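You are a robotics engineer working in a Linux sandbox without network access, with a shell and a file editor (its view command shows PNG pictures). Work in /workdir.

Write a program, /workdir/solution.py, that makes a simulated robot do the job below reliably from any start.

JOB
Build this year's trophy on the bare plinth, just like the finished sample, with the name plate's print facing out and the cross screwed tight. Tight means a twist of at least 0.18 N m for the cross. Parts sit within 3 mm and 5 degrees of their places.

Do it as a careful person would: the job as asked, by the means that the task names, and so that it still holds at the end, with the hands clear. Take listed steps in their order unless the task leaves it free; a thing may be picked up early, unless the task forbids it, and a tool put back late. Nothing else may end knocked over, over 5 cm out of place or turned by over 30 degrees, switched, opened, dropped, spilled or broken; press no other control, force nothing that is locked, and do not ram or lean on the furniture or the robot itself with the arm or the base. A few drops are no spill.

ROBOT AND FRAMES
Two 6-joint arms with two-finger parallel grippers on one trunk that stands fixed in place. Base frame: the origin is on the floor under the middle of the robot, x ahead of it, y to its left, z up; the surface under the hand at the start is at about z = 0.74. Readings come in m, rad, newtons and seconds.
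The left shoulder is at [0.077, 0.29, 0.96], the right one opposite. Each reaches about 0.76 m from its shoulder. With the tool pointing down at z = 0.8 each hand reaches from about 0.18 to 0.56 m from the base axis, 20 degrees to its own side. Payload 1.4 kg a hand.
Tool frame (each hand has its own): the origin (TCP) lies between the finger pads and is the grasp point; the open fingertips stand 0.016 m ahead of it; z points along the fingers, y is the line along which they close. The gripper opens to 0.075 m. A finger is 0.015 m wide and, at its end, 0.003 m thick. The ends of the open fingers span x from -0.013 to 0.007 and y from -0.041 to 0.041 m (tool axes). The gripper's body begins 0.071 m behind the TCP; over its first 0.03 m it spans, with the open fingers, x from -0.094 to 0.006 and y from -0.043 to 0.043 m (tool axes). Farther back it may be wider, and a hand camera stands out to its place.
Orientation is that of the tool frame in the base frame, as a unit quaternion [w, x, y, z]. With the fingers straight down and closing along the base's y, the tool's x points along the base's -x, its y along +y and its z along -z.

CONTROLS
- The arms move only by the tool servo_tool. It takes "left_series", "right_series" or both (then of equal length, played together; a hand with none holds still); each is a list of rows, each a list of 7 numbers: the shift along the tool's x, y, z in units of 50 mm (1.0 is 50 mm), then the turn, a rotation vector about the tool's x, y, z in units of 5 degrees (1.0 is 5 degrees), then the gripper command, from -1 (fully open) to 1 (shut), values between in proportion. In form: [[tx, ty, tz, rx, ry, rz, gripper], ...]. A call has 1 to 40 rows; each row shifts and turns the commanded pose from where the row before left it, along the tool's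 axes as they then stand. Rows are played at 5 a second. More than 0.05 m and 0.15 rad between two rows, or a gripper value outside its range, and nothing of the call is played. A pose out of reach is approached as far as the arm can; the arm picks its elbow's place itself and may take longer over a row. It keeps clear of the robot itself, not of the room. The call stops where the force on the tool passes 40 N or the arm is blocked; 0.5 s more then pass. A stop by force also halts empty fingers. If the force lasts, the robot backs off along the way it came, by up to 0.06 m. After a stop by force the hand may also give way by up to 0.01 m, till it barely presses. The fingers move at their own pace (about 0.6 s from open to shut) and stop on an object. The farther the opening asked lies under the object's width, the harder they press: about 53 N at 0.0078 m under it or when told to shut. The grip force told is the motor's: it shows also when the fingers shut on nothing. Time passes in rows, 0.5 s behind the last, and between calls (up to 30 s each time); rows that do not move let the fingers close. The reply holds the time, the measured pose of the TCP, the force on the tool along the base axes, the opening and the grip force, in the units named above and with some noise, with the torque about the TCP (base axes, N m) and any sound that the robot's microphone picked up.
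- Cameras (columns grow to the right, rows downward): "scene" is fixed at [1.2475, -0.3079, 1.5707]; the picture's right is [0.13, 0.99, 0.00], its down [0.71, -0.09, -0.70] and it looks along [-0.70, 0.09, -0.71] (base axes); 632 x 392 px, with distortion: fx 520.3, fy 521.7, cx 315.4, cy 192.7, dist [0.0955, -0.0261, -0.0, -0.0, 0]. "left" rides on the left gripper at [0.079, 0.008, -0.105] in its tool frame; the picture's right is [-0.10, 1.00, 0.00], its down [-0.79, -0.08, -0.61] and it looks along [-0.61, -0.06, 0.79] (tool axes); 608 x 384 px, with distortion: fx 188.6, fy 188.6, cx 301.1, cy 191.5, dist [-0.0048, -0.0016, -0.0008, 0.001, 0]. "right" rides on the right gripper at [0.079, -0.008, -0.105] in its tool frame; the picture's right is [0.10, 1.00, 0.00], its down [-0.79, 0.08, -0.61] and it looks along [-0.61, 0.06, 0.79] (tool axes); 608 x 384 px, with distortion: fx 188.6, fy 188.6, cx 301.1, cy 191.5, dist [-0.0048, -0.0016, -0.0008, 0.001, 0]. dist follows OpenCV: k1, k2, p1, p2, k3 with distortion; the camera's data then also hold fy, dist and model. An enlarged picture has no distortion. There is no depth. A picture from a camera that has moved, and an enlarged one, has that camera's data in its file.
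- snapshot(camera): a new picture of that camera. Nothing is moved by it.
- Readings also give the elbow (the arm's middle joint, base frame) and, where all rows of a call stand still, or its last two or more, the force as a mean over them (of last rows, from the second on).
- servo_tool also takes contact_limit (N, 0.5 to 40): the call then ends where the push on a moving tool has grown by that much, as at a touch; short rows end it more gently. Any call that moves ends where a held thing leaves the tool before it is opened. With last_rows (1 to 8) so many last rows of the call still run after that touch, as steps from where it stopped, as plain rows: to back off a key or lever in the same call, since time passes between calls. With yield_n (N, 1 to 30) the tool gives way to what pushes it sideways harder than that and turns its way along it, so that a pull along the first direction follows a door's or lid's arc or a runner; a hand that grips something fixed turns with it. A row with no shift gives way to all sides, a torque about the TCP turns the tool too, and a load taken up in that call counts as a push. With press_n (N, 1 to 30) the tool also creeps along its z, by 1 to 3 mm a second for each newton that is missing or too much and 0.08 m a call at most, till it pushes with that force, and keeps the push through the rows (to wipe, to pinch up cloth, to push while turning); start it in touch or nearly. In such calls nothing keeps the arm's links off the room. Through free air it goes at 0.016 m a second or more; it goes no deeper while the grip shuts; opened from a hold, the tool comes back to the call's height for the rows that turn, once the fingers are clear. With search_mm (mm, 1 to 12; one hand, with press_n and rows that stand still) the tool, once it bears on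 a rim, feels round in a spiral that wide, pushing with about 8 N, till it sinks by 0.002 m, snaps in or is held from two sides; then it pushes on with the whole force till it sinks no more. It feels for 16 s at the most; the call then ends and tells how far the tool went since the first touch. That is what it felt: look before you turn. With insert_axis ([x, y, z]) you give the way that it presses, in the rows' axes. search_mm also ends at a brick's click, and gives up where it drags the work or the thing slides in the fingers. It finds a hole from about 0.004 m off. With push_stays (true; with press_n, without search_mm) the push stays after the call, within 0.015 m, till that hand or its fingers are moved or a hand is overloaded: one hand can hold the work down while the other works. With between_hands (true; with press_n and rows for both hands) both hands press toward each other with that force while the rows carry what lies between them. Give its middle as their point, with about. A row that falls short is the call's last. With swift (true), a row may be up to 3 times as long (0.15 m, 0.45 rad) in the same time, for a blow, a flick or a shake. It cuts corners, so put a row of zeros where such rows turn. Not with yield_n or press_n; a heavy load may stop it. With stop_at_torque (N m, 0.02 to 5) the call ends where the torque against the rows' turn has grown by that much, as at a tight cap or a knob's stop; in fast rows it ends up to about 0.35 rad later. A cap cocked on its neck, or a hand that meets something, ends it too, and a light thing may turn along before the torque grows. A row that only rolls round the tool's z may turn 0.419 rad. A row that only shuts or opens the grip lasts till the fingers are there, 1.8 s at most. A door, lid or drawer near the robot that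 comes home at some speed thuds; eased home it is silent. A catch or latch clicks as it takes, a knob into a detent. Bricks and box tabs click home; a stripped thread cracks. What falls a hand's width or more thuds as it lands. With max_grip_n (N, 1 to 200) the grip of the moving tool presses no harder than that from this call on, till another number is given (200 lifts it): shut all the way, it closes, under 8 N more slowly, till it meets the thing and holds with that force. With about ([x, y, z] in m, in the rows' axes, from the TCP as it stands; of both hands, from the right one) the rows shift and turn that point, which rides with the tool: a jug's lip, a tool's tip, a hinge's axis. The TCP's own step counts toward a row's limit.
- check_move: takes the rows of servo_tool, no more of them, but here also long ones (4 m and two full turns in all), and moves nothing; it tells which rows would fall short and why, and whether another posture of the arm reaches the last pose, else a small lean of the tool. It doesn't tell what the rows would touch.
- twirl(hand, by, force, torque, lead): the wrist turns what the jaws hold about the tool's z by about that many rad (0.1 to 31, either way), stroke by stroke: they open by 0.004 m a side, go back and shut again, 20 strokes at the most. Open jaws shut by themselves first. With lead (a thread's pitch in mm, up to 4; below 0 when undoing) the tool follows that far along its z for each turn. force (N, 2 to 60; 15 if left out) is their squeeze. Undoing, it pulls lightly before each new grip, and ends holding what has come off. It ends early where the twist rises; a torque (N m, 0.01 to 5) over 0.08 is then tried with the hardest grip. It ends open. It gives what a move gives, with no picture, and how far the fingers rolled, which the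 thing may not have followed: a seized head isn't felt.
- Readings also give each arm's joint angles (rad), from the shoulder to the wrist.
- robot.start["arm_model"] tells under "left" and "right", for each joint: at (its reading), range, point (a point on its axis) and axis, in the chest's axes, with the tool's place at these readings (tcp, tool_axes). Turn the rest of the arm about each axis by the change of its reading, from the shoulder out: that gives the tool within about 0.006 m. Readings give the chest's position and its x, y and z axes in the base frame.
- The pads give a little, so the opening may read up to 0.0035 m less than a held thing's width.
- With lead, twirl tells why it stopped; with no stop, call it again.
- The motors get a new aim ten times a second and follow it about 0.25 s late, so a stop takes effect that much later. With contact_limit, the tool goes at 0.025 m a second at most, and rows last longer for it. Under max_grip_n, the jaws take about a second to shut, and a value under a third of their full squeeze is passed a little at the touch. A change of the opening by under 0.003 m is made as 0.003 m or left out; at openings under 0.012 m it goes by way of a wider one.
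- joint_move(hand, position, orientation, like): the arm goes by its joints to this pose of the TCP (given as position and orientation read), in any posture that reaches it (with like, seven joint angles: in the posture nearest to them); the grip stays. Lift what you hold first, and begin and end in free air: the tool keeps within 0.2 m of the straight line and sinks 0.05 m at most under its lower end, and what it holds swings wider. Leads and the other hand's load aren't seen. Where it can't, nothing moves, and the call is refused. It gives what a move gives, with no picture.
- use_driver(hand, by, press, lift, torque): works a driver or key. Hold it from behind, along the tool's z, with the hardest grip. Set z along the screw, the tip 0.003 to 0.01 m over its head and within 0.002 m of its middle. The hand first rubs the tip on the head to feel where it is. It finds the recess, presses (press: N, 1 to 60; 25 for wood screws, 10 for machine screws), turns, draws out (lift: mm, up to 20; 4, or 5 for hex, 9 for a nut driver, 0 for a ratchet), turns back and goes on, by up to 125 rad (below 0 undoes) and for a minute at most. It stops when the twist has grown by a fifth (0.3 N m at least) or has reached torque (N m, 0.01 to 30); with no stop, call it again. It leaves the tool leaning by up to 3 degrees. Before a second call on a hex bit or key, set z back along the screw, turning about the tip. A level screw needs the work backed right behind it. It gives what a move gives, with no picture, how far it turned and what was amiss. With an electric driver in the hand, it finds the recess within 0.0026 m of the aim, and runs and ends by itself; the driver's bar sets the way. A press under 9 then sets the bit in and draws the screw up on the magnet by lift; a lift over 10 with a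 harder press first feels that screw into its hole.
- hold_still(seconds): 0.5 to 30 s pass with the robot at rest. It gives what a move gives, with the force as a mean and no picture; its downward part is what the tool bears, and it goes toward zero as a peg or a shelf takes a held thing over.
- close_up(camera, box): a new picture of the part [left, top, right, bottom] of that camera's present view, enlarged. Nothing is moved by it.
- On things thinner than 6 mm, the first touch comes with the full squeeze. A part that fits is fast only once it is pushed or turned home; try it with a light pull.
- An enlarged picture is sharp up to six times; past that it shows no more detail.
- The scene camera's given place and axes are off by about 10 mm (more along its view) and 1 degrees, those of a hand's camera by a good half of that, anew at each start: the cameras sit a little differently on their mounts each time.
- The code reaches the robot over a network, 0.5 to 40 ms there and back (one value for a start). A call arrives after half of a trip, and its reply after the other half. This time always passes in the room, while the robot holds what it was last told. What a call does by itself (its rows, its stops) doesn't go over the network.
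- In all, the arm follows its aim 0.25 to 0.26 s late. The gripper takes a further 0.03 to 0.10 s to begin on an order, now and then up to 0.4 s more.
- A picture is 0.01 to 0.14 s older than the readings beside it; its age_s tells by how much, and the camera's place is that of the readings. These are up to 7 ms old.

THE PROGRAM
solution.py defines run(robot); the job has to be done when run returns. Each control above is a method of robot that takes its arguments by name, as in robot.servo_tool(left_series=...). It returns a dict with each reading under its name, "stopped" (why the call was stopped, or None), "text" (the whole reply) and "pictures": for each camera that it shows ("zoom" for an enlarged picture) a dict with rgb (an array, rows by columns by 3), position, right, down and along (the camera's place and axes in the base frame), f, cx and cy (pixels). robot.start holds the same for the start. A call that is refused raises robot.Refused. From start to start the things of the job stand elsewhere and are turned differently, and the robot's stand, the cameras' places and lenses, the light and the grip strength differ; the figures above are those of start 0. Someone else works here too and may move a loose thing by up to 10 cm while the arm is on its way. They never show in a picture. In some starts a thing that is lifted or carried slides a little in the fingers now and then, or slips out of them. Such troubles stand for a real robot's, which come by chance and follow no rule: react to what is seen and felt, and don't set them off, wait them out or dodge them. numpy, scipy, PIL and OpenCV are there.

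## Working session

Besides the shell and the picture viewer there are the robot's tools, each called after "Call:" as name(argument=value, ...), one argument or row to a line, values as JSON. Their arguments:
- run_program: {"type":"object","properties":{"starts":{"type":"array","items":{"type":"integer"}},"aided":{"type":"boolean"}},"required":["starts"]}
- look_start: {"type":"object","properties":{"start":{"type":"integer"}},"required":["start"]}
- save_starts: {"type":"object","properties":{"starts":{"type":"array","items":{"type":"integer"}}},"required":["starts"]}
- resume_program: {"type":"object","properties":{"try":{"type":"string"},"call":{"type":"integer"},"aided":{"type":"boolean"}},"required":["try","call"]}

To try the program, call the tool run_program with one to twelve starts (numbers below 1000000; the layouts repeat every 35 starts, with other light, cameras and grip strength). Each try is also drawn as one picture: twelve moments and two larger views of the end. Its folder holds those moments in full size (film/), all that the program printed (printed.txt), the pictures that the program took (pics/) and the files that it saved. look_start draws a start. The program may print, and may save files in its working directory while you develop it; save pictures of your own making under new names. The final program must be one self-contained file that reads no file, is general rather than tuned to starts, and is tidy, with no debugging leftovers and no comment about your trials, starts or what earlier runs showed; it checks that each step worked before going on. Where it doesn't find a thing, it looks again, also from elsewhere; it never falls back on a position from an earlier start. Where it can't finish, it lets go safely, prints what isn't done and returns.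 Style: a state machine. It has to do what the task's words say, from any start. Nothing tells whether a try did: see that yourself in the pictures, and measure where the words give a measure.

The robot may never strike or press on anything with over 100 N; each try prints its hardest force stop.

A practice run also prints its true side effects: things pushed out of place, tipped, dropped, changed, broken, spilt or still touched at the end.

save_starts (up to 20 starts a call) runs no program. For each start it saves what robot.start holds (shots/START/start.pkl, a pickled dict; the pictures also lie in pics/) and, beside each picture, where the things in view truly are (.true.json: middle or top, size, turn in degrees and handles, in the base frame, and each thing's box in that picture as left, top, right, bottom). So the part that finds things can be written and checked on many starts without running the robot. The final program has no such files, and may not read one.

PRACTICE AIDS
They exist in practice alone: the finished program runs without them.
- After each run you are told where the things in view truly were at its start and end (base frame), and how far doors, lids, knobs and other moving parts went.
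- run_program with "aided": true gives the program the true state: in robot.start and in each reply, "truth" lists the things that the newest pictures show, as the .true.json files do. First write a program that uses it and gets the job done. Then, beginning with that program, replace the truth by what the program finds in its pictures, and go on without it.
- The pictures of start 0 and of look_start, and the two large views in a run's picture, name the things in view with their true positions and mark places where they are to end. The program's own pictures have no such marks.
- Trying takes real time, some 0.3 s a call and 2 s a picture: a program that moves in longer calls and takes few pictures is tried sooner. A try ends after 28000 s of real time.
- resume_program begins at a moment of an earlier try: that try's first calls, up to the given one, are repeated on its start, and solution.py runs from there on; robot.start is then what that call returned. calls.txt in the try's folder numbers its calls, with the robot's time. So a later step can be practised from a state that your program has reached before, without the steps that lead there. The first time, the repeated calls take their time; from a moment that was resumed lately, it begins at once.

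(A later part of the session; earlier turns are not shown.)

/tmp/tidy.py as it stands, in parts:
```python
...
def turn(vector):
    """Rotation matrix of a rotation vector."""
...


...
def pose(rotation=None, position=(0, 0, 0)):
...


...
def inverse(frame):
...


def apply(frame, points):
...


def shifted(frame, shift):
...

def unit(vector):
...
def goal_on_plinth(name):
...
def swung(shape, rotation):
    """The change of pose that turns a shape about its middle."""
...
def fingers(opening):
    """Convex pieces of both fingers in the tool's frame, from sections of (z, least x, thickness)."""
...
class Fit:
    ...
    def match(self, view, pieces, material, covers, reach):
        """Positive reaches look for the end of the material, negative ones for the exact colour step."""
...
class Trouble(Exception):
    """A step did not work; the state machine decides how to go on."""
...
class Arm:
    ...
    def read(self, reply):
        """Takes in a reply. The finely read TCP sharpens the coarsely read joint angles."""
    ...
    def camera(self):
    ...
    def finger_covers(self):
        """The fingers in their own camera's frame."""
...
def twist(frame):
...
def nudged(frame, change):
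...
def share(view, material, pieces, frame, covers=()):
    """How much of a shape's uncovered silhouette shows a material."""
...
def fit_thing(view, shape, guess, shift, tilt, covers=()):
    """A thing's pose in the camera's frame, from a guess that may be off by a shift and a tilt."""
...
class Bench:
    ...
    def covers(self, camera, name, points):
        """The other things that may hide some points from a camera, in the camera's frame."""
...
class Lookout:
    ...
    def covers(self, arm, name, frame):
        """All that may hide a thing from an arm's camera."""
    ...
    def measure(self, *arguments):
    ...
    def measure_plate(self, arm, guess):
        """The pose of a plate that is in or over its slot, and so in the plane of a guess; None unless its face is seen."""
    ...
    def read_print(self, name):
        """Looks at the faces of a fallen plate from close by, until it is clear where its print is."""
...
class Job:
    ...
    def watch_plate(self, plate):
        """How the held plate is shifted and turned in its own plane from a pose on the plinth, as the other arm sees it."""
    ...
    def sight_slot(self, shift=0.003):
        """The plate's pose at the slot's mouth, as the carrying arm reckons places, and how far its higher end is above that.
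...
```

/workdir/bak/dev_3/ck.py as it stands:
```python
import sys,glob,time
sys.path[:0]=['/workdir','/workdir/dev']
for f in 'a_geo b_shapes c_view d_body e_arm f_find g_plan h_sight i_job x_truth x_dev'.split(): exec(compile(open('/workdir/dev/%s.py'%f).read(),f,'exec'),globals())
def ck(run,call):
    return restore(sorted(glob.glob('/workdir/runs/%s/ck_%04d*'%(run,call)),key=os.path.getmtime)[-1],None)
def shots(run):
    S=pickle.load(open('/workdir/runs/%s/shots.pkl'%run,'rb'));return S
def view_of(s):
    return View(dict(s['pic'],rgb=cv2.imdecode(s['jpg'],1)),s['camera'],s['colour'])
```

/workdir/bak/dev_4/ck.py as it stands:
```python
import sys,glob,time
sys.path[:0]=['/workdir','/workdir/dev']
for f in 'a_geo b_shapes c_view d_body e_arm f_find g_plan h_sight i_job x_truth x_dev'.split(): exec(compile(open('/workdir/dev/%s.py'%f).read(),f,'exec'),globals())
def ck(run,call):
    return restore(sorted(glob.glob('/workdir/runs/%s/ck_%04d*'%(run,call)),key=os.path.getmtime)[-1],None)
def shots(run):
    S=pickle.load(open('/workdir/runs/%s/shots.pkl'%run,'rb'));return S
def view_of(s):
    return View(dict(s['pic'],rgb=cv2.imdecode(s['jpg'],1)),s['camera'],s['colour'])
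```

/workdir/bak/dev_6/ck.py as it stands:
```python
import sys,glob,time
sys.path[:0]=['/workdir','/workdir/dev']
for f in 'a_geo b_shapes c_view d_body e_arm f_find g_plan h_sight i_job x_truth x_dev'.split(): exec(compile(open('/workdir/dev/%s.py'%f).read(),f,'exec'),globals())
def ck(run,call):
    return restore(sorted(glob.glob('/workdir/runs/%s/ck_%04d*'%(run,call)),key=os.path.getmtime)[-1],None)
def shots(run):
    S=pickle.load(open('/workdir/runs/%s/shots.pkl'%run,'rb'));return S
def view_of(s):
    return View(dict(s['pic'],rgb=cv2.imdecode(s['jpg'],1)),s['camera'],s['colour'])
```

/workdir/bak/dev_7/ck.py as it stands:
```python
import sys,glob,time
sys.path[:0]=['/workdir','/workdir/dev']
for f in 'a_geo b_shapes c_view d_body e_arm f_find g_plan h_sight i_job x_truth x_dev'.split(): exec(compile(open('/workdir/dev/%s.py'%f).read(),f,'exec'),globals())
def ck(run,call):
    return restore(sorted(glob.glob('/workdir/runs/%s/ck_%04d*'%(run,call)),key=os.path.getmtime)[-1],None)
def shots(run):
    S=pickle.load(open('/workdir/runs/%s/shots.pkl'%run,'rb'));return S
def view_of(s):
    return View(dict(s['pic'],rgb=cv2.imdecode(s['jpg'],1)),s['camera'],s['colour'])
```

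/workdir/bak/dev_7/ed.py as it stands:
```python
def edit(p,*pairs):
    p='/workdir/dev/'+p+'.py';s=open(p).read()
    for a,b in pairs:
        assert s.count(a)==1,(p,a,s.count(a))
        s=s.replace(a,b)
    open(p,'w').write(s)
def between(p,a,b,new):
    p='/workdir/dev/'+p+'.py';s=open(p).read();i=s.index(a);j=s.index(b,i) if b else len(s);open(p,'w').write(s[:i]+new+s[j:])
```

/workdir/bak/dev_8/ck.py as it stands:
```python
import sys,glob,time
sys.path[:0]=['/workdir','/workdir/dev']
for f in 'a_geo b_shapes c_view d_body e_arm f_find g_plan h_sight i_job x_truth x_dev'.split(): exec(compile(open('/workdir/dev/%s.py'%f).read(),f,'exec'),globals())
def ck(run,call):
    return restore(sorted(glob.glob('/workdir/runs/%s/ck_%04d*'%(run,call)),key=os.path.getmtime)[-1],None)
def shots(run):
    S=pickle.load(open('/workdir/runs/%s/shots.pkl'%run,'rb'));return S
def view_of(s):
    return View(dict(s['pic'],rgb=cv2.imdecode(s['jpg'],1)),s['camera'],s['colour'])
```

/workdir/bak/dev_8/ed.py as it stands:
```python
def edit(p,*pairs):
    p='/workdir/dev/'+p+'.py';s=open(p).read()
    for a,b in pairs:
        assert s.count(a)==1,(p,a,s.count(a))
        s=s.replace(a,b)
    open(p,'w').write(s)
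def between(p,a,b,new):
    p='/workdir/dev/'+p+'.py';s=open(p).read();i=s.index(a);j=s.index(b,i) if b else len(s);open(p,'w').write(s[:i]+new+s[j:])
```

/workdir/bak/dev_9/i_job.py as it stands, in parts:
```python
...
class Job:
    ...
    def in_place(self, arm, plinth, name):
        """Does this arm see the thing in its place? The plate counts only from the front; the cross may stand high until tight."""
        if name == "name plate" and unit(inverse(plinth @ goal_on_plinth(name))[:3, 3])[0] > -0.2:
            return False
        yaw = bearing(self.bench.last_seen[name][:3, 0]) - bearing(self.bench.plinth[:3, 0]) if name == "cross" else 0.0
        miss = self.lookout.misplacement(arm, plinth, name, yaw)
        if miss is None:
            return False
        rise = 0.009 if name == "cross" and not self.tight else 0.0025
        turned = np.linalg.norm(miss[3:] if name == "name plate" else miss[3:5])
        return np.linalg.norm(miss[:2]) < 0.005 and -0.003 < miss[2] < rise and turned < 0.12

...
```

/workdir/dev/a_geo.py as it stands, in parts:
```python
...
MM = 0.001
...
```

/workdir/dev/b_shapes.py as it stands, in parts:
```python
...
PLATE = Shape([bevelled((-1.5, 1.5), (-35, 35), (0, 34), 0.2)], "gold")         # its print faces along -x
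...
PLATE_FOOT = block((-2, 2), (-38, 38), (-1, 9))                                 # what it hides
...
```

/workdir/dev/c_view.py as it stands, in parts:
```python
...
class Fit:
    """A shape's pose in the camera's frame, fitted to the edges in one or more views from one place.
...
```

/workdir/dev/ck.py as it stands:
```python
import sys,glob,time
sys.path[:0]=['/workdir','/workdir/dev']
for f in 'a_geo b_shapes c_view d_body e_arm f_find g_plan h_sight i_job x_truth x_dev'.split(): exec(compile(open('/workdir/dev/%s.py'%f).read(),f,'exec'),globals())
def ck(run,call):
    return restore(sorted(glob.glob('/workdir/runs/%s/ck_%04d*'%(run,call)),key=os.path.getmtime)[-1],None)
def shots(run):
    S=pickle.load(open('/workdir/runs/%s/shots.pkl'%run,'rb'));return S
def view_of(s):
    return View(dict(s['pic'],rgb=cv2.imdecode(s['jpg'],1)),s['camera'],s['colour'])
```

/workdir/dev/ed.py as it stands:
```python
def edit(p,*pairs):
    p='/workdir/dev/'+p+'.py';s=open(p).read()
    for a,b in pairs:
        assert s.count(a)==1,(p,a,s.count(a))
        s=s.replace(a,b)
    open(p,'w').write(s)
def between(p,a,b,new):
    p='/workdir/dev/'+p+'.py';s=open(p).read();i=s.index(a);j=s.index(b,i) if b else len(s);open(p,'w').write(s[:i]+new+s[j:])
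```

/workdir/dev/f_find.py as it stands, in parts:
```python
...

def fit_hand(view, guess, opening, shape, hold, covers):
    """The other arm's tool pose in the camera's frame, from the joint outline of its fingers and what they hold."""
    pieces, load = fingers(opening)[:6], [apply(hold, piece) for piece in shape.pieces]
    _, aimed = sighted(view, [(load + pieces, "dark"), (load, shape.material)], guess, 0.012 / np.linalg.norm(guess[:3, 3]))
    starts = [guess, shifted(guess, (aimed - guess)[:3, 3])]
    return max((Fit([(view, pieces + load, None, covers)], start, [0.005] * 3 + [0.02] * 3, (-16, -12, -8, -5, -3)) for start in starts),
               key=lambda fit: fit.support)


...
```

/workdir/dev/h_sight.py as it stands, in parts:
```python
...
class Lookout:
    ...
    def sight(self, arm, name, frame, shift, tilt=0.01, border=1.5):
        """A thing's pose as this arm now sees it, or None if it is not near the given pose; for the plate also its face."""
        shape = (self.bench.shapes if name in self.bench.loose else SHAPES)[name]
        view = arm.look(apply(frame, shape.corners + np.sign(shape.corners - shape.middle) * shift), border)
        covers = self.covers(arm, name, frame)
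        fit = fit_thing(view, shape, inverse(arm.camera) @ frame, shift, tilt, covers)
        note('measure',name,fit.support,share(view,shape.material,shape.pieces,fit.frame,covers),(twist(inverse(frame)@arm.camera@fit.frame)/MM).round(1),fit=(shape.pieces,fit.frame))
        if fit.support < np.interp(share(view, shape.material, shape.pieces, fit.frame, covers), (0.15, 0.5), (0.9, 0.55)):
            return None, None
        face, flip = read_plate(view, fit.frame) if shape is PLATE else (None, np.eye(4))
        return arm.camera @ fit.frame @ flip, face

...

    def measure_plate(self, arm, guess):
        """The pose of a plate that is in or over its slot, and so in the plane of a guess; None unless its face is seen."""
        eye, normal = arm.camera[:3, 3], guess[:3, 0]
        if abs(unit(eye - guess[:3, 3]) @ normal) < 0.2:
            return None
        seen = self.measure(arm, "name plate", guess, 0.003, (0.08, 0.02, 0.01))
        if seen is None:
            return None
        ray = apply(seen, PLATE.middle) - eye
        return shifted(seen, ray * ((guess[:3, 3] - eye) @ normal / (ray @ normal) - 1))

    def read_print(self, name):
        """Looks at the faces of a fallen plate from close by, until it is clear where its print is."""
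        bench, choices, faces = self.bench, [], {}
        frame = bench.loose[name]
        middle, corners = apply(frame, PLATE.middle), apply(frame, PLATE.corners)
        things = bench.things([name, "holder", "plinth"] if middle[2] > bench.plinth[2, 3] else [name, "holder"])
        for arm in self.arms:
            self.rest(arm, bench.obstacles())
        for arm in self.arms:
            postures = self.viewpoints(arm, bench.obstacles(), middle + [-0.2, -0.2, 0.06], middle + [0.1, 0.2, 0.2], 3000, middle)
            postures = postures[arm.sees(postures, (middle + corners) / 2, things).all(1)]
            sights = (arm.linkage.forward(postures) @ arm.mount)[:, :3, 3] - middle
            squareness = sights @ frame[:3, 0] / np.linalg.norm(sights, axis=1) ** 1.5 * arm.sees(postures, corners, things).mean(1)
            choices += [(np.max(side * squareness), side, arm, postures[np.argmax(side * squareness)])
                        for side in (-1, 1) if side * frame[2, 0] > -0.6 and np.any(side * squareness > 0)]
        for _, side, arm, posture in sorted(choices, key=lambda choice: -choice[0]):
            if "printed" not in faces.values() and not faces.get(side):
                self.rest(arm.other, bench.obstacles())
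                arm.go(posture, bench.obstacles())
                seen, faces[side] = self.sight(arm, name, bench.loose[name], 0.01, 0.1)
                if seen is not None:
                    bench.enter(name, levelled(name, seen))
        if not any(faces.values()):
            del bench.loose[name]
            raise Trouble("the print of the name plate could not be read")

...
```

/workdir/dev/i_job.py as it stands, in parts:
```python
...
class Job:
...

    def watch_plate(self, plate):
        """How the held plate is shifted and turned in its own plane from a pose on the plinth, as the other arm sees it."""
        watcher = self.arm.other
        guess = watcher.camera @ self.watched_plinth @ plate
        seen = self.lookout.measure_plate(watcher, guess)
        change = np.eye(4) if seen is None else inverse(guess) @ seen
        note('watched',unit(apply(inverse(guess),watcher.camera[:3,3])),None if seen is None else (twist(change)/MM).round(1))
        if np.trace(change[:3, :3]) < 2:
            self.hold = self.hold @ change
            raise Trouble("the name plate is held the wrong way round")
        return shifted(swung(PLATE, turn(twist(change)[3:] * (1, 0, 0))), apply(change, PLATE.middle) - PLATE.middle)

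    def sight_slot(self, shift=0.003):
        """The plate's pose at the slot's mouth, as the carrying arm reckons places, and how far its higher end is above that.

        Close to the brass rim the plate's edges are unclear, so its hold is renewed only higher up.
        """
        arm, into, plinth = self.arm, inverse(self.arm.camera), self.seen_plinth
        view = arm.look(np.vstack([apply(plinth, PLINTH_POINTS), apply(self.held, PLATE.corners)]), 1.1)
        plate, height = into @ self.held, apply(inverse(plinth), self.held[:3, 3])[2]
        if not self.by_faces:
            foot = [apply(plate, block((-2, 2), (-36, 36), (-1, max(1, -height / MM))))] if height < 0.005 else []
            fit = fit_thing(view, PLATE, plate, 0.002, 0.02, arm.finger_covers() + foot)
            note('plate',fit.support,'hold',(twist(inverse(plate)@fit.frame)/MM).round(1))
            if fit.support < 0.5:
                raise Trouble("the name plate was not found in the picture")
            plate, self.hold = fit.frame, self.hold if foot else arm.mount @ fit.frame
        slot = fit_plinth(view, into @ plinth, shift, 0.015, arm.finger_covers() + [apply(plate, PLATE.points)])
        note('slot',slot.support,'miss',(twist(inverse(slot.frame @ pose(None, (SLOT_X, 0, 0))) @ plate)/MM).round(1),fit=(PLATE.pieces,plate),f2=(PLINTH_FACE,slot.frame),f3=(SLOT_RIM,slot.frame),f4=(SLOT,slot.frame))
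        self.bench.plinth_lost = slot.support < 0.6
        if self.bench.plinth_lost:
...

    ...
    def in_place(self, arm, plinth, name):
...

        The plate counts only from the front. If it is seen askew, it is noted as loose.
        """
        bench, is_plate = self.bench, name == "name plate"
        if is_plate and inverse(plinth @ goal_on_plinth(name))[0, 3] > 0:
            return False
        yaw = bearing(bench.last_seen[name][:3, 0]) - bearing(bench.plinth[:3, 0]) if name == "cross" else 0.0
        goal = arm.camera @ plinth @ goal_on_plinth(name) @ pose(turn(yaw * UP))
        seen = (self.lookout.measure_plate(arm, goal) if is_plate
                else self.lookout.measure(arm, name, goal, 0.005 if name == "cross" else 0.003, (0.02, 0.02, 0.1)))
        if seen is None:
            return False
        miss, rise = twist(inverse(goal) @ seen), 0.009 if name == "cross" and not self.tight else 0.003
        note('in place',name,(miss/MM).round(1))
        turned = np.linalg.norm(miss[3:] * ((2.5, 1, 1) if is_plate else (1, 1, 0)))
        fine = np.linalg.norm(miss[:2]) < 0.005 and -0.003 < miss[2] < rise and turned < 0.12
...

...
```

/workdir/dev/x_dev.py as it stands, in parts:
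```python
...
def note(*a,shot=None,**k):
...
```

View /workdir/v/a.png

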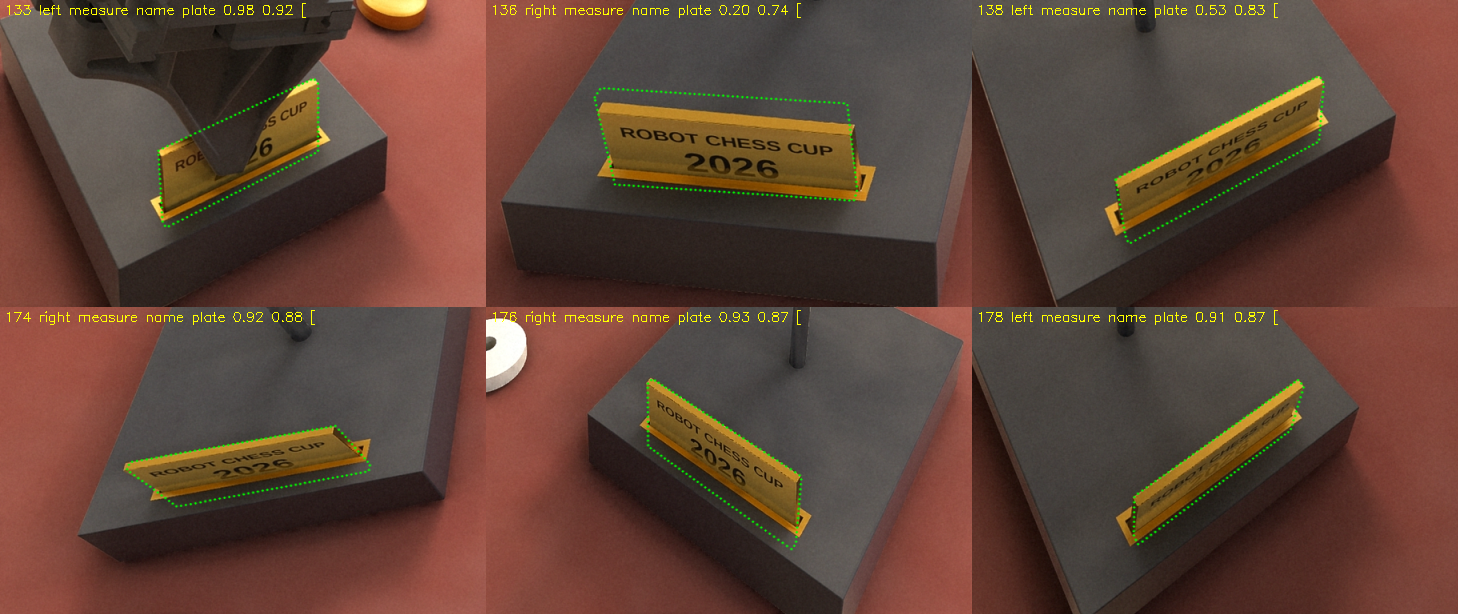

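```bash
cd /workdir && ls runs/062_start122 | grep -v ck_ ; ls runs/062_start122/film | head -30; grep -rl "tilt" runs/062_start122 --include=*.json | head -3; cat > dev/t79.py <<'EOF'
from ck import *
import re,sys
for run in sorted(sum([glob.glob('runs/%s*'%a) for a in sys.argv[1:]],[])):
    S=shots(run[5:]);L=open(run+'/log.txt').read().split('\n');state=''
    for l in L:
        if ' == ' in l: state=l.split(' == ')[1]
        m=re.match(r'\d+\[(\d+)\] measure name plate',l)
        if m and (state=='VERIFY name plate' or state.startswith('INSPECT')):
            i=int(m.group(1))
            if not S[i-1]['fits'] or not S[i-1]['notes'][0].startswith('plinth'): continue
            pl=S[i-1]['fits'][0][1];v=view_of(S[i]);g=pl@goal_on_plinth('name plate')
            cov=[apply(inverse(S[i]['mount']),p) for p in fingers(S[i]['w'])]+[apply(g,PLATE_FOOT)]
            out=[]
            for lean in (0,-.12,.12):
                st=g@pose(None,(0,0,.0045))@pose(turn([0,lean,0]))@pose(None,(0,0,-.0045))
                f=Fit([(v,PLATE.pieces,'gold',cov)],st,[.0003,.0008,.0003,.005,.05,.008],(-7,-5,-3,-2))
                out.append((f.support,f.error,twist(inverse(g)@f.frame)/MM))
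            b=max(out,key=lambda o:o[0]-.1*o[1])
            if b[0]>.5: print(run[5:],i,state[:4],'%.2f %.2f'%b[:2],b[2].round(1),' | ',' '.join('%.2f:%.0f'%(o[0],o[2][4]) for o in out))
EOF
OMP_NUM_THREADS=1 python3 dev/t79.py 062 061 059 058 052 050
```

```text
calls.txt
film
film.png
log.txt
nudges.pkl
pics
printed.txt
shots.pkl
solution.py
00_0s.png
01_39s.png
02_65s.png
03_104s.png
04_153s.png
05_188s.png
06_259s.png
07_332s.png
08_429s.png
09_564s.png
10_629s.png
11_677s.png
050_start100 53 VERI 1.00 0.23 [-0.   0.7 -0.   0.3 -8.2 -0. ]  |  1.00:-8 0.78:-100 0.17:111
050_start100 225 INSP 0.85 0.22 [-0.  -0.1 -0.  -0.2  4.8  1.1]  |  0.85:5 0.84:-93 0.21:91
050_start102 54 VERI 1.00 0.15 [ -0.    0.6  -0.    0.3 -12.   -1. ]  |  1.00:-12 0.78:-101 1.00:11
050_start70 56 VERI 1.00 0.18 [ -0.    0.4   0.1  -0.1 -14.9  -0.9]  |  1.00:-15 0.78:-100 1.00:9
050_start70 229 INSP 0.91 0.17 [-0.   0.4 -0.  -0.3 -0.5 -1.1]  |  0.91:-0 0.85:-97 0.09:108
050_start71 59 VERI 0.99 0.17 [-0.  -0.   0.  -0.1 -7.   3.3]  |  0.99:-7 0.83:-107 0.00:123
050_start71 242 INSP 0.93 0.25 [-0.  -0.1 -0.  -0.8 -1.3  2.8]  |  0.93:-1 0.85:-97 0.10:116
050_start73 49 VERI 1.00 0.19 [ -0.1   0.7   0.2   1.3 -16.6  -0.3]  |  1.00:-17 0.78:-98 1.00:6
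050_start73 237 INSP 0.82 0.20 [-0.  -0.  -0.  -0.1 -0.7  0.2]  |  0.82:-1 0.83:-98 0.25:101
050_start74 56 VERI 1.00 0.25 [-0.   0.8  0.   0.  -7.6 -0.1]  |  1.00:-8 0.79:-98 0.24:121
050_start74 240 INSP 0.84 0.22 [-0.  -0.2 -0.   0.2 -0.9 -0. ]  |  0.84:-1 0.85:-97 0.17:100
050_start77 56 VERI 1.00 0.25 [ -0.1  -0.4   0.1   1.1 -15.2   0.2]  |  1.00:-15 0.84:-99 0.99:8
050_start77 227 INSP 0.86 0.21 [-0.  -0.9  0.   0.6 -3.2 -0.8]  |  0.86:-3 0.83:-99 0.17:78
050_start79 51 VERI 1.00 0.20 [-0.6  0.7 -0.1  0.3 14.6 -1.6]  |  0.99:-9 0.77:-101 1.00:15
050_start82 54 VERI 1.00 0.19 [ 0.   0.6 -0.2  0.3 -7.7 -2.3]  |  1.00:-8 0.80:-105 0.14:112
050_start82 234 INSP 0.87 0.21 [-0.   0.3 -0.   0.3  2.1 -1.8]  |  0.87:2 0.77:-96 0.20:91
050_start84 54 VERI 0.97 0.15 [ 0.   0.  -0.   0.2  6.1 -3. ]  |  0.97:6 0.88:-92 0.95:27
050_start84 262 INSP 0.92 0.28 [-0.6 -0.1  0.  -0.3 41.6  1.1]  |  0.91:21 0.82:-81 0.92:42
050_start97 50 VERI 1.00 0.25 [  0.    0.5  -0.1  -0.6 -11.5  -1.4]  |  1.00:-11 0.82:-104 1.00:15
050_start97 228 INSP 0.86 0.23 [ -0.    0.5  -0.   -0.1 -19.   -1.3]  |  0.86:-19 0.86:-112 0.13:100
050_start99 55 VERI 1.00 0.23 [ -0.    0.7  -0.   -0.2 -13.7  -1.2]  |  1.00:-14 0.76:-103 0.99:13
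050_start99 241 INSP 0.90 0.23 [ 0.   0.3 -0.   0.2  1.5 -0.5]  |  0.90:1 0.81:-96 0.08:95
052_start212 50 VERI 1.00 0.21 [  0.    0.3  -0.1  -0.3 -13.5  -1.6]  |  1.00:-14 0.75:-105 0.14:96
052_start212 220 INSP 0.87 0.18 [-0.   0.2 -0.  -0.3 -2.6 -0.9]  |  0.87:-3 0.82:-97 0.19:88
052_start216 56 VERI 0.98 0.24 [-0.6 -0.2 -0.1  0.7 16.4 -0.8]  |  0.97:-9 0.82:-102 0.98:16
052_start216 251 INSP 0.92 0.36 [ 0.  -0.3  0.1 -0.4 -3.  -1.5]  |  0.92:-3 0.82:-98 0.13:101
052_start218 52 VERI 0.99 0.23 [ -0.    0.6   0.   -0.2 -14.6  -0.9]  |  0.99:-15 0.79:-104 0.99:10
052_start218 232 INSP 0.96 0.35 [ 0.   0.4 -0.1  0.5 -0.4  1.1]  |  0.96:-0 0.83:-99 0.21:108
052_start219 73 VERI 1.00 0.21 [-0.   0.6  0.   0.  -7.3  1.2]  |  1.00:-7 0.80:-97 1.00:16
052_start219 345 INSP 0.86 0.19 [ 0.   0.2 -0.  -0.   4.2  1.6]  |  0.86:4 0.82:-90 0.23:79
052_start220 57 VERI 0.99 0.22 [ -0.    0.7  -0.    1.  -11.6  -2.3]  |  0.99:-12 0.79:-103 0.15:106
052_start220 238 INSP 0.87 0.25 [ 0.   0.3 -0.   1.3  1.8 -2.3]  |  0.87:2 0.81:-96 0.25:77
052_start225 52 VERI 1.00 0.21 [ 0.  -0.4 -0.1 -1.3 -3.   2.3]  |  1.00:-3 0.83:-95 0.99:20
052_start225 243 INSP 0.99 0.33 [-0.6 -0.2  0.  -1.9 22.6  2.8]  |  0.97:2 0.80:-94 0.99:23
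052_start241 54 VERI 0.98 0.30 [-0.6  0.4 -0.   0.1 30.  -1.4]  |  0.97:3 0.76:-84 0.98:30
052_start241 229 INSP 0.89 0.26 [-0.6  0.3 -0.   0.  28.1 -0.1]  |  0.88:7 0.89:-93 0.89:28
052_start242 50 VERI 1.00 0.16 [ 0.   0.6 -0.1 -0.1 -8.3 -0.4]  |  1.00:-8 0.82:-103 1.00:15
052_start242 216 INSP 0.88 0.17 [ 0.   0.2 -0.   0.3  1.8 -1.4]  |  0.88:2 0.82:-99 0.88:23
052_start243 52 VERI 1.00 0.21 [ 0.1  0.7 -0.2  0.3 -6.3 -3.2]  |  1.00:-6 0.80:-102 1.00:20
052_start243 239 INSP 0.90 0.26 [-0.   0.6 -0.1  0.6 -4.8 -3. ]  |  0.90:-5 0.80:-101 0.20:98
052_start244 57 VERI 1.00 0.22 [  0.    0.6  -0.1  -0.5 -11.2  -1.1]  |  1.00:-11 0.75:-103 0.17:123
052_start244 240 INSP 0.98 0.35 [-0.7  0.  -0.1  0.3 34.4  1.5]  |  0.96:12 0.85:-91 0.98:34
058_start105 64 VERI 1.00 0.24 [  0.    0.4  -0.1  -0.  -10.1  -2.2]  |  1.00:-10 0.80:-100 0.15:102
058_start106 61 VERI 0.98 0.17 [ 0.   0.1  0.1 -0.4  1.2  3.4]  |  0.98:1 0.84:-99 0.98:23
058_start109 72 VERI 0.99 0.17 [ -0.    0.5  -0.   -0.1 -10.5  -0.6]  |  0.99:-10 0.83:-103 0.24:96
058_start112 104 VERI 1.00 0.16 [-0.   0.5 -0.   0.2 -7.8 -1.6]  |  1.00:-8 0.78:-100 1.00:15
058_start117 46 VERI 0.76 0.04 [   0.5    0.     0.     0.3 -152.1   -1.7]  |  0.00:0 0.76:-152 0.00:120
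058_start118 59 VERI 1.00 0.22 [-0.6  0.1 -0.2 -0.6 16.  -1.9]  |  1.00:-8 0.80:-103 1.00:16
058_start119 108 VERI 1.00 0.19 [-0.   0.7  0.   0.6 -1.3 -8.4]  |  1.00:-1 0.78:-101 0.00:126
058_start121 60 VERI 1.00 0.22 [-0.6  0.7 -0.2 -1.6 23.6  1.1]  |  0.99:1 0.79:-94 1.00:24
058_start124 69 VERI 0.98 0.19 [ 0.  -0.5  0.1  0.2 11.6  0.7]  |  0.98:12 0.88:-84 0.98:32
058_start125 80 VERI 1.00 0.22 [ 0.1 -0.1 -0.1  0.2 -5.7  0.6]  |  1.00:-6 0.83:-99 0.99:18
059_start246 65 VERI 0.99 0.17 [-0.   0.3  0.  -1.  -5.9  4.2]  |  0.99:-6 0.74:-99 0.17:67
059_start259 70 VERI 0.99 0.17 [ 0.  -0.  -0.  -0.3  3.2 -2.3]  |  0.99:3 0.70:-100 0.98:25
059_start260 53 VERI 1.00 0.23 [ 0.1  0.7 -0.1 -0.5  4.8 -1.3]  |  1.00:5 0.81:-89 1.00:29
059_start262 59 VERI 0.98 0.23 [ 0.   0.4  0.1  0.5 -1.8 -2.3]  |  0.98:-2 0.80:-94 0.00:127
059_start281 61 VERI 1.00 0.18 [ 0.   0.2  0.  -0.1  7.4 -1.4]  |  1.00:7 0.82:-95 0.98:28
059_start294 62 VERI 0.99 0.16 [ 0.  -0.2 -0.  -0.2  4.2 -3.5]  |  0.99:4 0.84:-100 0.98:27
059_start295 53 VERI 0.99 0.24 [ 0.   0.7 -0.   0.5  2.7 -2.2]  |  0.99:3 0.83:-89 0.18:107
059_start297 61 VERI 0.99 0.18 [ 0.   0.   0.  -0.   0.4 -1.4]  |  0.99:0 0.80:-90 0.07:89
061_start259 95 VERI 0.96 0.21 [ 0.  -0.1  0.  -0.9  0.8  2.5]  |  0.96:1 0.87:-90 0.09:125
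061_start262 62 VERI 0.52 0.62 [   0.5    0.2    0.    -0.6 -126.7    2.1]  |  0.22:2 0.52:-127 0.19:105
061_start262 82 VERI 0.89 0.24 [ 0.   0.2 -0.  -0.3 -0.   1.1]  |  0.89:-0 0.88:-98 0.13:102
061_start294 83 VERI 0.86 0.23 [-0.6 -0.6  0.   1.  37.8 -1.1]  |  0.85:17 0.82:-78 0.86:38
061_start297 62 VERI 0.51 0.68 [   0.5   -0.     0.    -0.4 -118.5    3.6]  |  0.21:2 0.51:-119 0.16:113
061_start297 82 VERI 0.93 0.30 [  0.6  -0.    0.1   0.  -81.3   0.7]  |  0.89:18 0.93:-81 0.91:39
061_start316 88 VERI 0.99 0.26 [ 0.  -0.2 -0.   0.3 -2.2 -1.6]  |  0.99:-2 0.91:-98 0.08:120
061_start329 139 VERI 0.99 0.22 [-0.   0.2  0.   0.8 -8.6  2.4]  |  0.99:-9 0.78:-101 0.06:97
062_start108 96 VERI 0.72 0.18 [   0.5   -0.1    0.     0.1 -144.7    0. ]  |  0.05:2 0.72:-145 0.00:116
062_start108 153 VERI 0.97 0.20 [-0.7  0.7 -0.1  0.9 11.9 -0.2]  |  0.97:-12 0.78:-104 0.97:12
062_start112 72 VERI 1.00 0.22 [ 0.  -0.7 -0.   0.2 -7.5 -0.6]  |  1.00:-7 0.82:-97 0.99:16
062_start117 76 VERI 1.00 0.22 [ 0.1  0.3 -0.1 -1.1 -3.2 -0.1]  |  1.00:-3 0.76:-94 0.99:22
062_start122 136 VERI 0.99 0.23 [   0.5   -0.2    0.1    1.5 -109.5    0.2]  |  0.09:-5 0.99:-109 0.05:115
062_start122 138 VERI 0.98 0.22 [   0.6   -0.1   -0.     0.2 -109.5    1.5]  |  0.10:-1 0.98:-109 0.07:114
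062_start122 174 VERI 1.00 0.25 [ -0.1  -0.2  -0.    0.4 -85.4  -1. ]  |  1.00:-85 0.99:-104 0.06:122
062_start122 176 VERI 1.00 0.31 [ -0.1  -0.2  -0.    0.8 -86.4   0.2]  |  1.00:-86 0.99:-106 0.04:114
062_start122 178 VERI 0.96 0.28 [  0.5  -0.2   0.1   0.1 -97.4  -2.2]  |  0.12:0 0.96:-97 0.10:114
062_start263 87 VERI 1.00 0.23 [ 0.1  0.3 -0.1  1.3  4.4 -3.2]  |  1.00:4 0.81:-89 1.00:29
062_start264 75 VERI 0.99 0.20 [ 0.1  0.6 -0.1  0.2  5.4 -2.7]  |  0.99:5 0.78:-94 0.99:31
062_start266 92 VERI 1.00 0.22 [ 0.1 -0.6 -0.1 -0.  -7.  -1. ]  |  1.00:-7 0.83:-101 1.00:18
062_start268 86 VERI 0.99 0.26 [  0.   -0.5  -0.   -0.  -15.1  -0.1]  |  0.99:-15 0.82:-102 0.98:11
062_start269 68 VERI 0.99 0.21 [ 0.   0.3  0.   0.1  1.  -2.7]  |  0.99:1 0.85:-100 0.00:113
062_start271 69 VERI 0.99 0.18 [-0.  -0.5 -0.1 -0.6 -5.9  7.9]  |  0.99:-6 0.84:-99 0.02:123
```

```bash
cd /workdir && cat > dev/t75.py <<'EOF'
from ed import *
edit('f_find',
('''def fit_hand(view,''','''def fit_in_slot(view, goal, covers):
    """The plate's pose in the camera's frame, from that of its place: it stands upright, leans, or has one end on the rim."""
    changes = [np.zeros(6)] + [change for side in (-1, 1) for change in ((-0.0005 * side, 0, 0, 0, 0.11 * side, 0),
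                                                                         (0, 0.0045 * side, 0.0045, 0.13 * side, 0, 0))]
    fits = [Fit([(view, PLATE.pieces, None, covers)], nudged(goal, change), (0.0003, 0.0015, 0.0003, 0.005, 0.04, 0.008), (-7, -5, -3, -2))
            for change in changes]
    note('in slot',np.array([f.support for f in fits]))
    return max(fits, key=lambda fit: fit.support + 0.08 * (fit is fits[0]))


def fit_hand(view,'''))
between('h_sight','    def measure_plate(','    def read_print(','')
edit('h_sight',
('''        covers = self.covers(arm, name, frame)
        fit = fit_thing(view, shape, inverse(arm.camera) @ frame, shift, tilt, covers)
''','''        guess, covers = inverse(arm.camera) @ frame, self.covers(arm, name, frame)
        slotted = shape is PLATE and name in self.bench.built
        fit = fit_in_slot(view, guess, covers) if slotted else fit_thing(view, shape, guess, shift, tilt, covers)
'''))
between('i_job','    def watch_plate(','    def sight_slot(','''    def watch_plate(self, plate):
        """How the held plate is shifted and turned in its own plane from a pose on the plinth, as the other arm sees it."""
        watcher = self.arm.other
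        guess = watcher.camera @ self.watched_plinth @ plate
        seen = self.lookout.measure(watcher, "name plate", guess, 0.003, (0.08, 0.02, 0.01))
        eye = apply(inverse(guess), watcher.camera[:3, 3])
        note('watched',unit(eye),None if seen is None else (twist(inverse(guess)@seen)/MM).round(1))
        if seen is None or abs(unit(eye)[0]) < 0.2:
            return np.eye(4)
        change = inverse(guess) @ seen
        if np.trace(change[:3, :3]) < 2:
            self.hold = self.hold @ change
            raise Trouble("the name plate is held the wrong way round")
        ray = apply(change, PLATE.middle) - eye
        return shifted(swung(PLATE, turn(twist(change)[3:] * (1, 0, 0))), eye - ray * eye[0] / ray[0] - PLATE.middle)

''')
edit('i_job',
('''        if is_plate and inverse(plinth @ goal_on_plinth(name))[0, 3] > 0:
''','''        if is_plate and unit(inverse(plinth @ goal_on_plinth(name))[:3, 3])[0] > -0.2:
'''),
('''        seen = (self.lookout.measure_plate(arm, goal) if is_plate
                else self.lookout.measure(arm, name, goal, 0.005 if name == "cross" else 0.003, (0.02, 0.02, 0.1)))
''','''        seen = self.lookout.measure(arm, name, goal, 0.005 if name == "cross" else 0.003, (0.02, 0.02, 0.1))
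'''),
('not self.tight else 0.003\n','not self.tight else 0.0025\n'),
('((2.5, 1, 1) if is_plate else (1, 1, 0))','(2 if is_plate else (1, 1, 0))'),
('If it is seen askew, it is noted','If it is seen leaning or askew, it is noted'),
('''arm.finger_covers() + [apply(plate, PLATE.points)])''','''arm.finger_covers() + [apply(plate, PLATE.points)], self.bench.built)'''))
EOF
cd dev && python3 t75.py; cd .. && cat > dev/t79.py <<'EOF'
from ck import *
import re,sys
import ck
for run in sorted(sum([glob.glob('runs/%s*'%a) for a in sys.argv[1:]],[])):
    S=shots(run[5:]);L=open(run+'/log.txt').read().split('\n');state=''
    for l in L:
        if ' == ' in l: state=l.split(' == ')[1]
        m=re.match(r'\d+\[(\d+)\] measure name plate',l)
        if m and (state=='VERIFY name plate' or state.startswith('INSPECT')):
            i=int(m.group(1))
            if not S[i-1]['fits'] or not S[i-1]['notes'][0].startswith('plinth'): continue
            pl=S[i-1]['fits'][0][1];v=view_of(S[i]);g=pl@goal_on_plinth('name plate')
            cov=[apply(inverse(S[i]['mount']),p) for p in fingers(S[i]['w'])]+[apply(g,PLATE_FOOT)]
            f=fit_in_slot(v,g,cov);t=twist(inverse(g)@f.frame);sh=share(v,'gold',PLATE.pieces,f.frame,cov)
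            ok=f.support>np.interp(sh,(.15,.5),(.9,.55))
            print('R',run[5:],i,state[:4],'%.2f %.2f'%(f.support,sh),(t/MM).round(1),'none' if not ok else 'fine' if np.linalg.norm(t[3:])<.06 and t[2]<.0025 else 'BAD')
EOF
OMP_NUM_THREADS=1 python3 dev/t79.py 062 061 060 059 058 052 050 | paste - - | awk '{$1="";$2="";$3="";print}' > /tmp/o.txt; grep -c fine /tmp/o.txt; grep -v fine /tmp/o.txt; grep INSP /tmp/o.txt; grep -E "061_start(297|262|294)" /tmp/o.txt | grep fine
```

```text
79
   [0.07 0.1 0.07 0.06 0.04] R 058_start108 52 VERI 0.07 0.10 [ 0. 0.4 0. 0.2 2.6 -0.5] none
   [0. 0. 0. 0. 0.] R 058_start108 54 VERI 0.00 0.24 [ 0. 0.2 0. -0.1 7.3 0.4] none
   [0. 0. 0. 0. 0.] R 058_start108 56 VERI 0.00 0.22 [0. 0. 0. 0. 0. 0.] none
   [0.33 0.29 0.85 0.29 0.11] R 058_start108 102 VERI 0.85 0.99 [ 0. -4. 4.5 -131.3 10.6 0. ] BAD
   [0. 0. 0. 0. 0.] R 058_start112 52 VERI 0.00 0.11 [0. 0. 0. 0. 0. 0.] none
   [0. 0. 0. 0. 0.] R 058_start112 54 VERI 0.00 0.19 [0. 0. 0. 0. 0. 0.] none
   [0. 0. 0. 0. 0.] R 058_start112 56 VERI 0.00 0.21 [0. 0. 0. 0. 0. 0.] none
   [0. 0. 0. 0. 0.] R 058_start117 44 VERI 0.00 0.11 [0. 0. 0. 0. 0. 0.] none
   [0. 0.75 0. 0. 0. ] R 058_start117 46 VERI 0.75 0.60 [ 0.4 -0.2 -0. 0.3 -149.8 -1.8] BAD
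   [0. 0. 0. 0. 0.] R 058_start117 48 VERI 0.00 0.19 [0. 0. 0. 0. 0. 0.] none
   [0.04 0.08 0.06 0. 0.08] R 058_start119 49 VERI 0.04 0.28 [-0. 0.1 -0. -0. -4.4 -0.1] none
   [0.15 0.16 0.09 0.06 0.15] R 058_start119 51 VERI 0.15 0.37 [ 0. -0. 0. -0. 14.8 0.6] none
   [0. 0. 0. 0. 0.] R 058_start122 46 VERI 0.00 0.67 [-0. 0.1 -0. -0.1 -3. 0.1] none
   [0.13 0. 0. 0.06 0.06] R 058_start122 48 VERI 0.13 0.78 [-0. 0.1 -0. 0.1 -7.3 -1. ] none
   [0.3 0.28 0.18 0.32 0.85] R 058_start122 111 VERI 0.85 0.98 [ 0. 3.6 4.4 131.1 5. -2.1] BAD
   [0.43 0.35 1. 0.34 0.21] R 060_start259 55 VERI 1.00 0.98 [ 0.1 -4.5 4.5 -130. 3.3 -3.8] BAD
   [0.29 0.38 0.99 0.19 0.16] R 060_start259 57 VERI 0.99 0.99 [ -0.1 -4.5 4.5 -130.4 3.6 -6.2] BAD
   [0.3 0.37 1. 0.2 0.13] R 060_start262 58 VERI 1.00 0.99 [ 0. -3.4 4.4 -130.4 1.1 5.9] BAD
   [0.38 0.34 0.96 0.14 0.21] R 060_start262 60 VERI 0.96 0.99 [ 0.1 -3.9 4.4 -130.4 15.6 4.9] BAD
   [0.27 0.38 0.14 0.14 0.68] R 060_start294 58 VERI 0.68 0.97 [ -0. 5. 4.6 131. -9. -5. ] BAD
   [0.23 0.27 0.13 0.14 0.86] R 060_start294 60 VERI 0.86 0.98 [ -0. 5.2 4.6 130.2 -14.9 -3.9] BAD
   [0. 0. 0. 0. 0.] R 060_start297 60 VERI 0.00 0.15 [0. 0. 0. 0. 0. 0.] none
   [0. 0.77 0. 0. 0. ] R 060_start297 62 VERI 0.77 0.83 [ 0.4 0. -0. 0. -164.1 -0.4] BAD
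   [0.37 0.4 1. 0.36 0.23] R 061_start259 64 VERI 1.00 0.98 [ 0.1 -3.3 4.5 -130.6 7.3 1.4] BAD
   [0.31 0.35 1. 0.23 0.21] R 061_start259 66 VERI 1.00 0.99 [ -0. -3.3 4.4 -131.2 10.1 1.2] BAD
   [0.32 0.31 1. 0.21 0.12] R 061_start262 60 VERI 1.00 0.98 [ 0. -4.1 4.5 -129.7 -1.6 -3.1] BAD
   [0.29 0.39 0.95 0.19 0.2 ] R 061_start262 62 VERI 0.95 0.99 [ 0.1 -4.5 4.5 -129.4 13.2 -3.6] BAD
   [0.41 0.31 0.99 0.33 0.18] R 061_start294 61 VERI 0.99 0.98 [ 0.1 -4.4 4.6 -130.8 7.7 2.1] BAD
   [0.24 0.4 1. 0.15 0.14] R 061_start294 63 VERI 1.00 0.99 [ 0. -4.4 4.5 -130.5 4.7 3.1] BAD
   [0.34 0.28 1. 0.33 0.16] R 061_start297 60 VERI 1.00 0.98 [ 0.1 -4.8 4.6 -131.4 5.4 4.6] BAD
   [0.21 0.44 0.96 0.18 0.16] R 061_start297 62 VERI 0.96 0.99 [ 0.1 -5.4 4.7 -129.6 21.8 2.7] BAD
   [0.21 0.32 0.17 0.22 0.99] R 061_start316 55 VERI 0.99 0.99 [ -0. 6.6 4.8 133.3 1.5 -9.2] BAD
   [0.28 0.4 0.17 0.23 0.83] R 061_start316 57 VERI 0.83 0.97 [ 0. 3.9 4.4 132.3 9.2 -12.1] BAD
   [0.34 0.37 0.98 0.31 0.17] R 061_start329 61 VERI 0.98 0.99 [ 0. -2.8 4.3 -130.7 2.8 -2.3] BAD
   [0.31 0.32 1. 0.16 0.21] R 061_start329 63 VERI 1.00 0.99 [ -0. -3. 4.3 -131.1 0.6 -0. ] BAD
   [0.36 0.3 1. 0.3 0.13] R 061_start329 118 VERI 1.00 0.98 [ 0.1 -5.1 4.6 -130.8 5.4 3.5] BAD
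   [0.19 0.31 0.9 0.12 0.1 ] R 061_start329 120 VERI 0.90 0.99 [ 0. -5.2 4.6 -129.7 -8.3 3.4] BAD
   [0.05 0.04 0.04 0.06 0.04] R 062_start108 42 VERI 0.05 0.11 [-0. 0. -0. -0.3 -2.5 0.3] none
   [0. 0.07 0.09 0. 0.06] R 062_start108 44 VERI 0.09 0.13 [ -0. -4.5 4.5 -129.8 -3.3 0.3] none
   [0. 0. 0. 0. 0.] R 062_start108 46 VERI 0.00 0.18 [0. 0. 0. 0. 0. 0.] none
   [0.06 0.76 0.08 0. 0.13] R 062_start108 96 VERI 0.76 0.75 [ 0.4 -0.2 -0. 0.1 -142.4 -0. ] BAD
   [0.09 0.13 0.06 0. 0.05] R 062_start108 98 VERI 0.09 0.28 [-0. -0.1 -0. -0. -7.4 0.2] none
   [0. 0. 0. 0. 0.] R 062_start108 100 VERI 0.00 0.28 [ 0. 0. 0. -0. 3.7 0. ] none
   [0. 0. 0. 0. 0.] R 062_start108 132 VERI 0.00 0.20 [0. 0. 0. 0. 0. 0.] none
   [0.08 0. 0.05 0.07 0.06] R 062_start122 108 VERI 0.08 0.26 [ 0. 0. 0. -0. 4.6 0.1] none
   [0. 0. 0. 0.06 0.06] R 062_start122 110 VERI 0.00 0.29 [ 0. -0.1 0. 0. 2.8 0.1] none
   [0.13 0.99 0.06 0.04 0.09] R 062_start122 136 VERI 0.99 0.99 [ 0.5 -0.2 0.1 1.4 -107.9 0.2] BAD
   [0.08 0.98 0.13 0.07 0.08] R 062_start122 138 VERI 0.98 0.99 [ 0.5 -0.1 -0.1 0.2 -107.5 1.5] BAD
   [0.09 0.99 0.09 0.11 0.1 ] R 062_start122 174 VERI 0.99 0.99 [ 0.5 -0.1 0. 1.1 -102.6 -0.3] BAD
   [0.18 0.99 0.14 0.12 0.1 ] R 062_start122 176 VERI 0.99 0.99 [ 0.5 -0.2 0. 1. -104.6 0.7] BAD
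   [0.07 0.94 0.1 0.07 0.06] R 062_start122 178 VERI 0.94 0.99 [ 0.5 -0.6 0. 0.5 -95.9 -1.8] BAD
   [0. 0. 0. 0. 0.] R 062_start263 46 VERI 0.00 0.10 [0. 0. 0. 0. 0. 0.] none
   [0. 0. 0. 0. 0.] R 062_start263 48 VERI 0.00 0.16 [0. 0. 0. 0. 0. 0.] none
   [0. 0. 0. 0. 0.] R 062_start263 50 VERI 0.00 0.22 [0. 0. 0. 0. 0. 0.] none
   [0. 0. 0. 0. 0.] R 062_start268 45 VERI 0.00 0.12 [0. 0. 0. 0. 0. 0.] none
   [0. 0. 0. 0. 0.] R 062_start268 47 VERI 0.00 0.16 [0. 0. 0. 0. 0. 0.] none
   [0. 0. 0. 0. 0.] R 062_start268 49 VERI 0.00 0.18 [0. 0. 0. 0. 0. 0.] none
   [0. 0. 0. 0. 0.] R 062_start269 44 VERI 0.00 0.11 [0. 0. 0. 0. 0. 0.] none
   [0. 0. 0. 0. 0.] R 062_start269 46 VERI 0.00 0.20 [0. 0. 0. 0. 0. 0.] none
   [0.88 0.87 0.16 0.2 0.23] R 050_start100 225 INSP 0.88 0.99 [ 0. 0.7 -0. -0.3 4.8 1. ] fine
   [0.91 0.86 0.15 0.09 0.21] R 050_start70 229 INSP 0.91 0.99 [-0. 0.4 -0. -0.1 -0.6 -1.1] fine
   [0.93 0.85 0.15 0.05 0.21] R 050_start71 242 INSP 0.93 0.99 [-0. -0.1 -0. -0.8 -1.3 2.8] fine
   [0.88 0.85 0.16 0.26 0.19] R 050_start73 237 INSP 0.88 0.99 [-0. 0.6 -0. -0.3 -0.4 0. ] fine
   [0.92 0.89 0.14 0.16 0.21] R 050_start74 240 INSP 0.92 0.99 [-0. 0.7 -0. -0.3 -0.8 -0.7] fine
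   [0.86 0.83 0.14 0.08 0.06] R 050_start77 227 INSP 0.86 1.00 [-0. -0.9 -0. 0.5 -2.6 -0.7] fine
   [0.87 0.77 0.11 0.2 0.16] R 050_start82 234 INSP 0.87 0.99 [-0. 0.3 -0. 0.4 1.9 -1.8] fine
   [0.89 0.82 0.19 0.91 0.25] R 050_start84 262 INSP 0.89 0.99 [ 0. -0.2 0. -0.2 20.2 1. ] fine
   [0.86 0.86 0.11 0.21 0.12] R 050_start97 228 INSP 0.86 0.99 [ -0. 0.5 -0. 0.1 -18.7 -1.2] fine
   [0.9 0.81 0.11 0.17 0.15] R 050_start99 241 INSP 0.90 0.99 [ 0. 0.4 -0. 0.1 1.1 -0.7] fine
   [0.87 0.84 0.14 0.21 0.17] R 052_start212 220 INSP 0.87 1.00 [-0. 0.2 -0. -0.2 -2.6 -0.9] fine
   [0.87 0.82 0.17 0.17 0.25] R 052_start216 251 INSP 0.87 0.99 [-0. -0.4 0. -0.2 -2.2 -1.1] fine
   [0.88 0.86 0.07 0.22 0.18] R 052_start218 232 INSP 0.88 1.00 [ 0. 0.7 -0. 0. -1.5 0.5] fine
   [0.86 0.8 0.09 0.23 0.14] R 052_start219 345 INSP 0.86 0.99 [ 0. 0.2 -0. -0. 4. 1.6] fine
   [0.89 0.81 0.13 0.2 0.18] R 052_start220 238 INSP 0.89 1.00 [ 0. 0.3 -0. 1.3 1.5 -2.3] fine
   [0.95 0.81 0.15 0.17 0.21] R 052_start225 243 INSP 0.95 0.99 [ 0. -0.5 0. -1.6 2.2 3.1] fine
   [0.88 0.89 0.15 0.19 0.21] R 052_start241 229 INSP 0.88 0.99 [ 0. 0.3 -0. 0.2 6.8 -0.1] fine
   [0.89 0.82 0.12 0.24 0.2 ] R 052_start242 216 INSP 0.89 1.00 [ 0. 0.2 0. 0.3 1.4 -1.6] fine
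   [0.91 0.82 0.09 0.2 0.15] R 052_start243 239 INSP 0.91 0.99 [-0. 0.6 -0. 0.8 -4.9 -2.9] fine
   [0.97 0.89 0.15 0.98 0.22] R 052_start244 240 INSP 0.97 0.99 [ 0. -0. -0. 0.2 11.9 1.5] fine
   [0.88 0.89 0.15 0.18 0.21] R 061_start262 82 VERI 0.88 0.99 [-0. 0.3 -0. -0.2 -0.1 1.1] fine
   [0.85 0.82 0.2 0.87 0.24] R 061_start294 83 VERI 0.85 0.96 [ 0. -0.7 0. 0.6 16.6 -1.6] fine
   [0.91 0.91 0.23 0.91 0.17] R 061_start297 82 VERI 0.91 1.00 [ 0. -1.3 0. -0.3 18.8 0.8] fine
```

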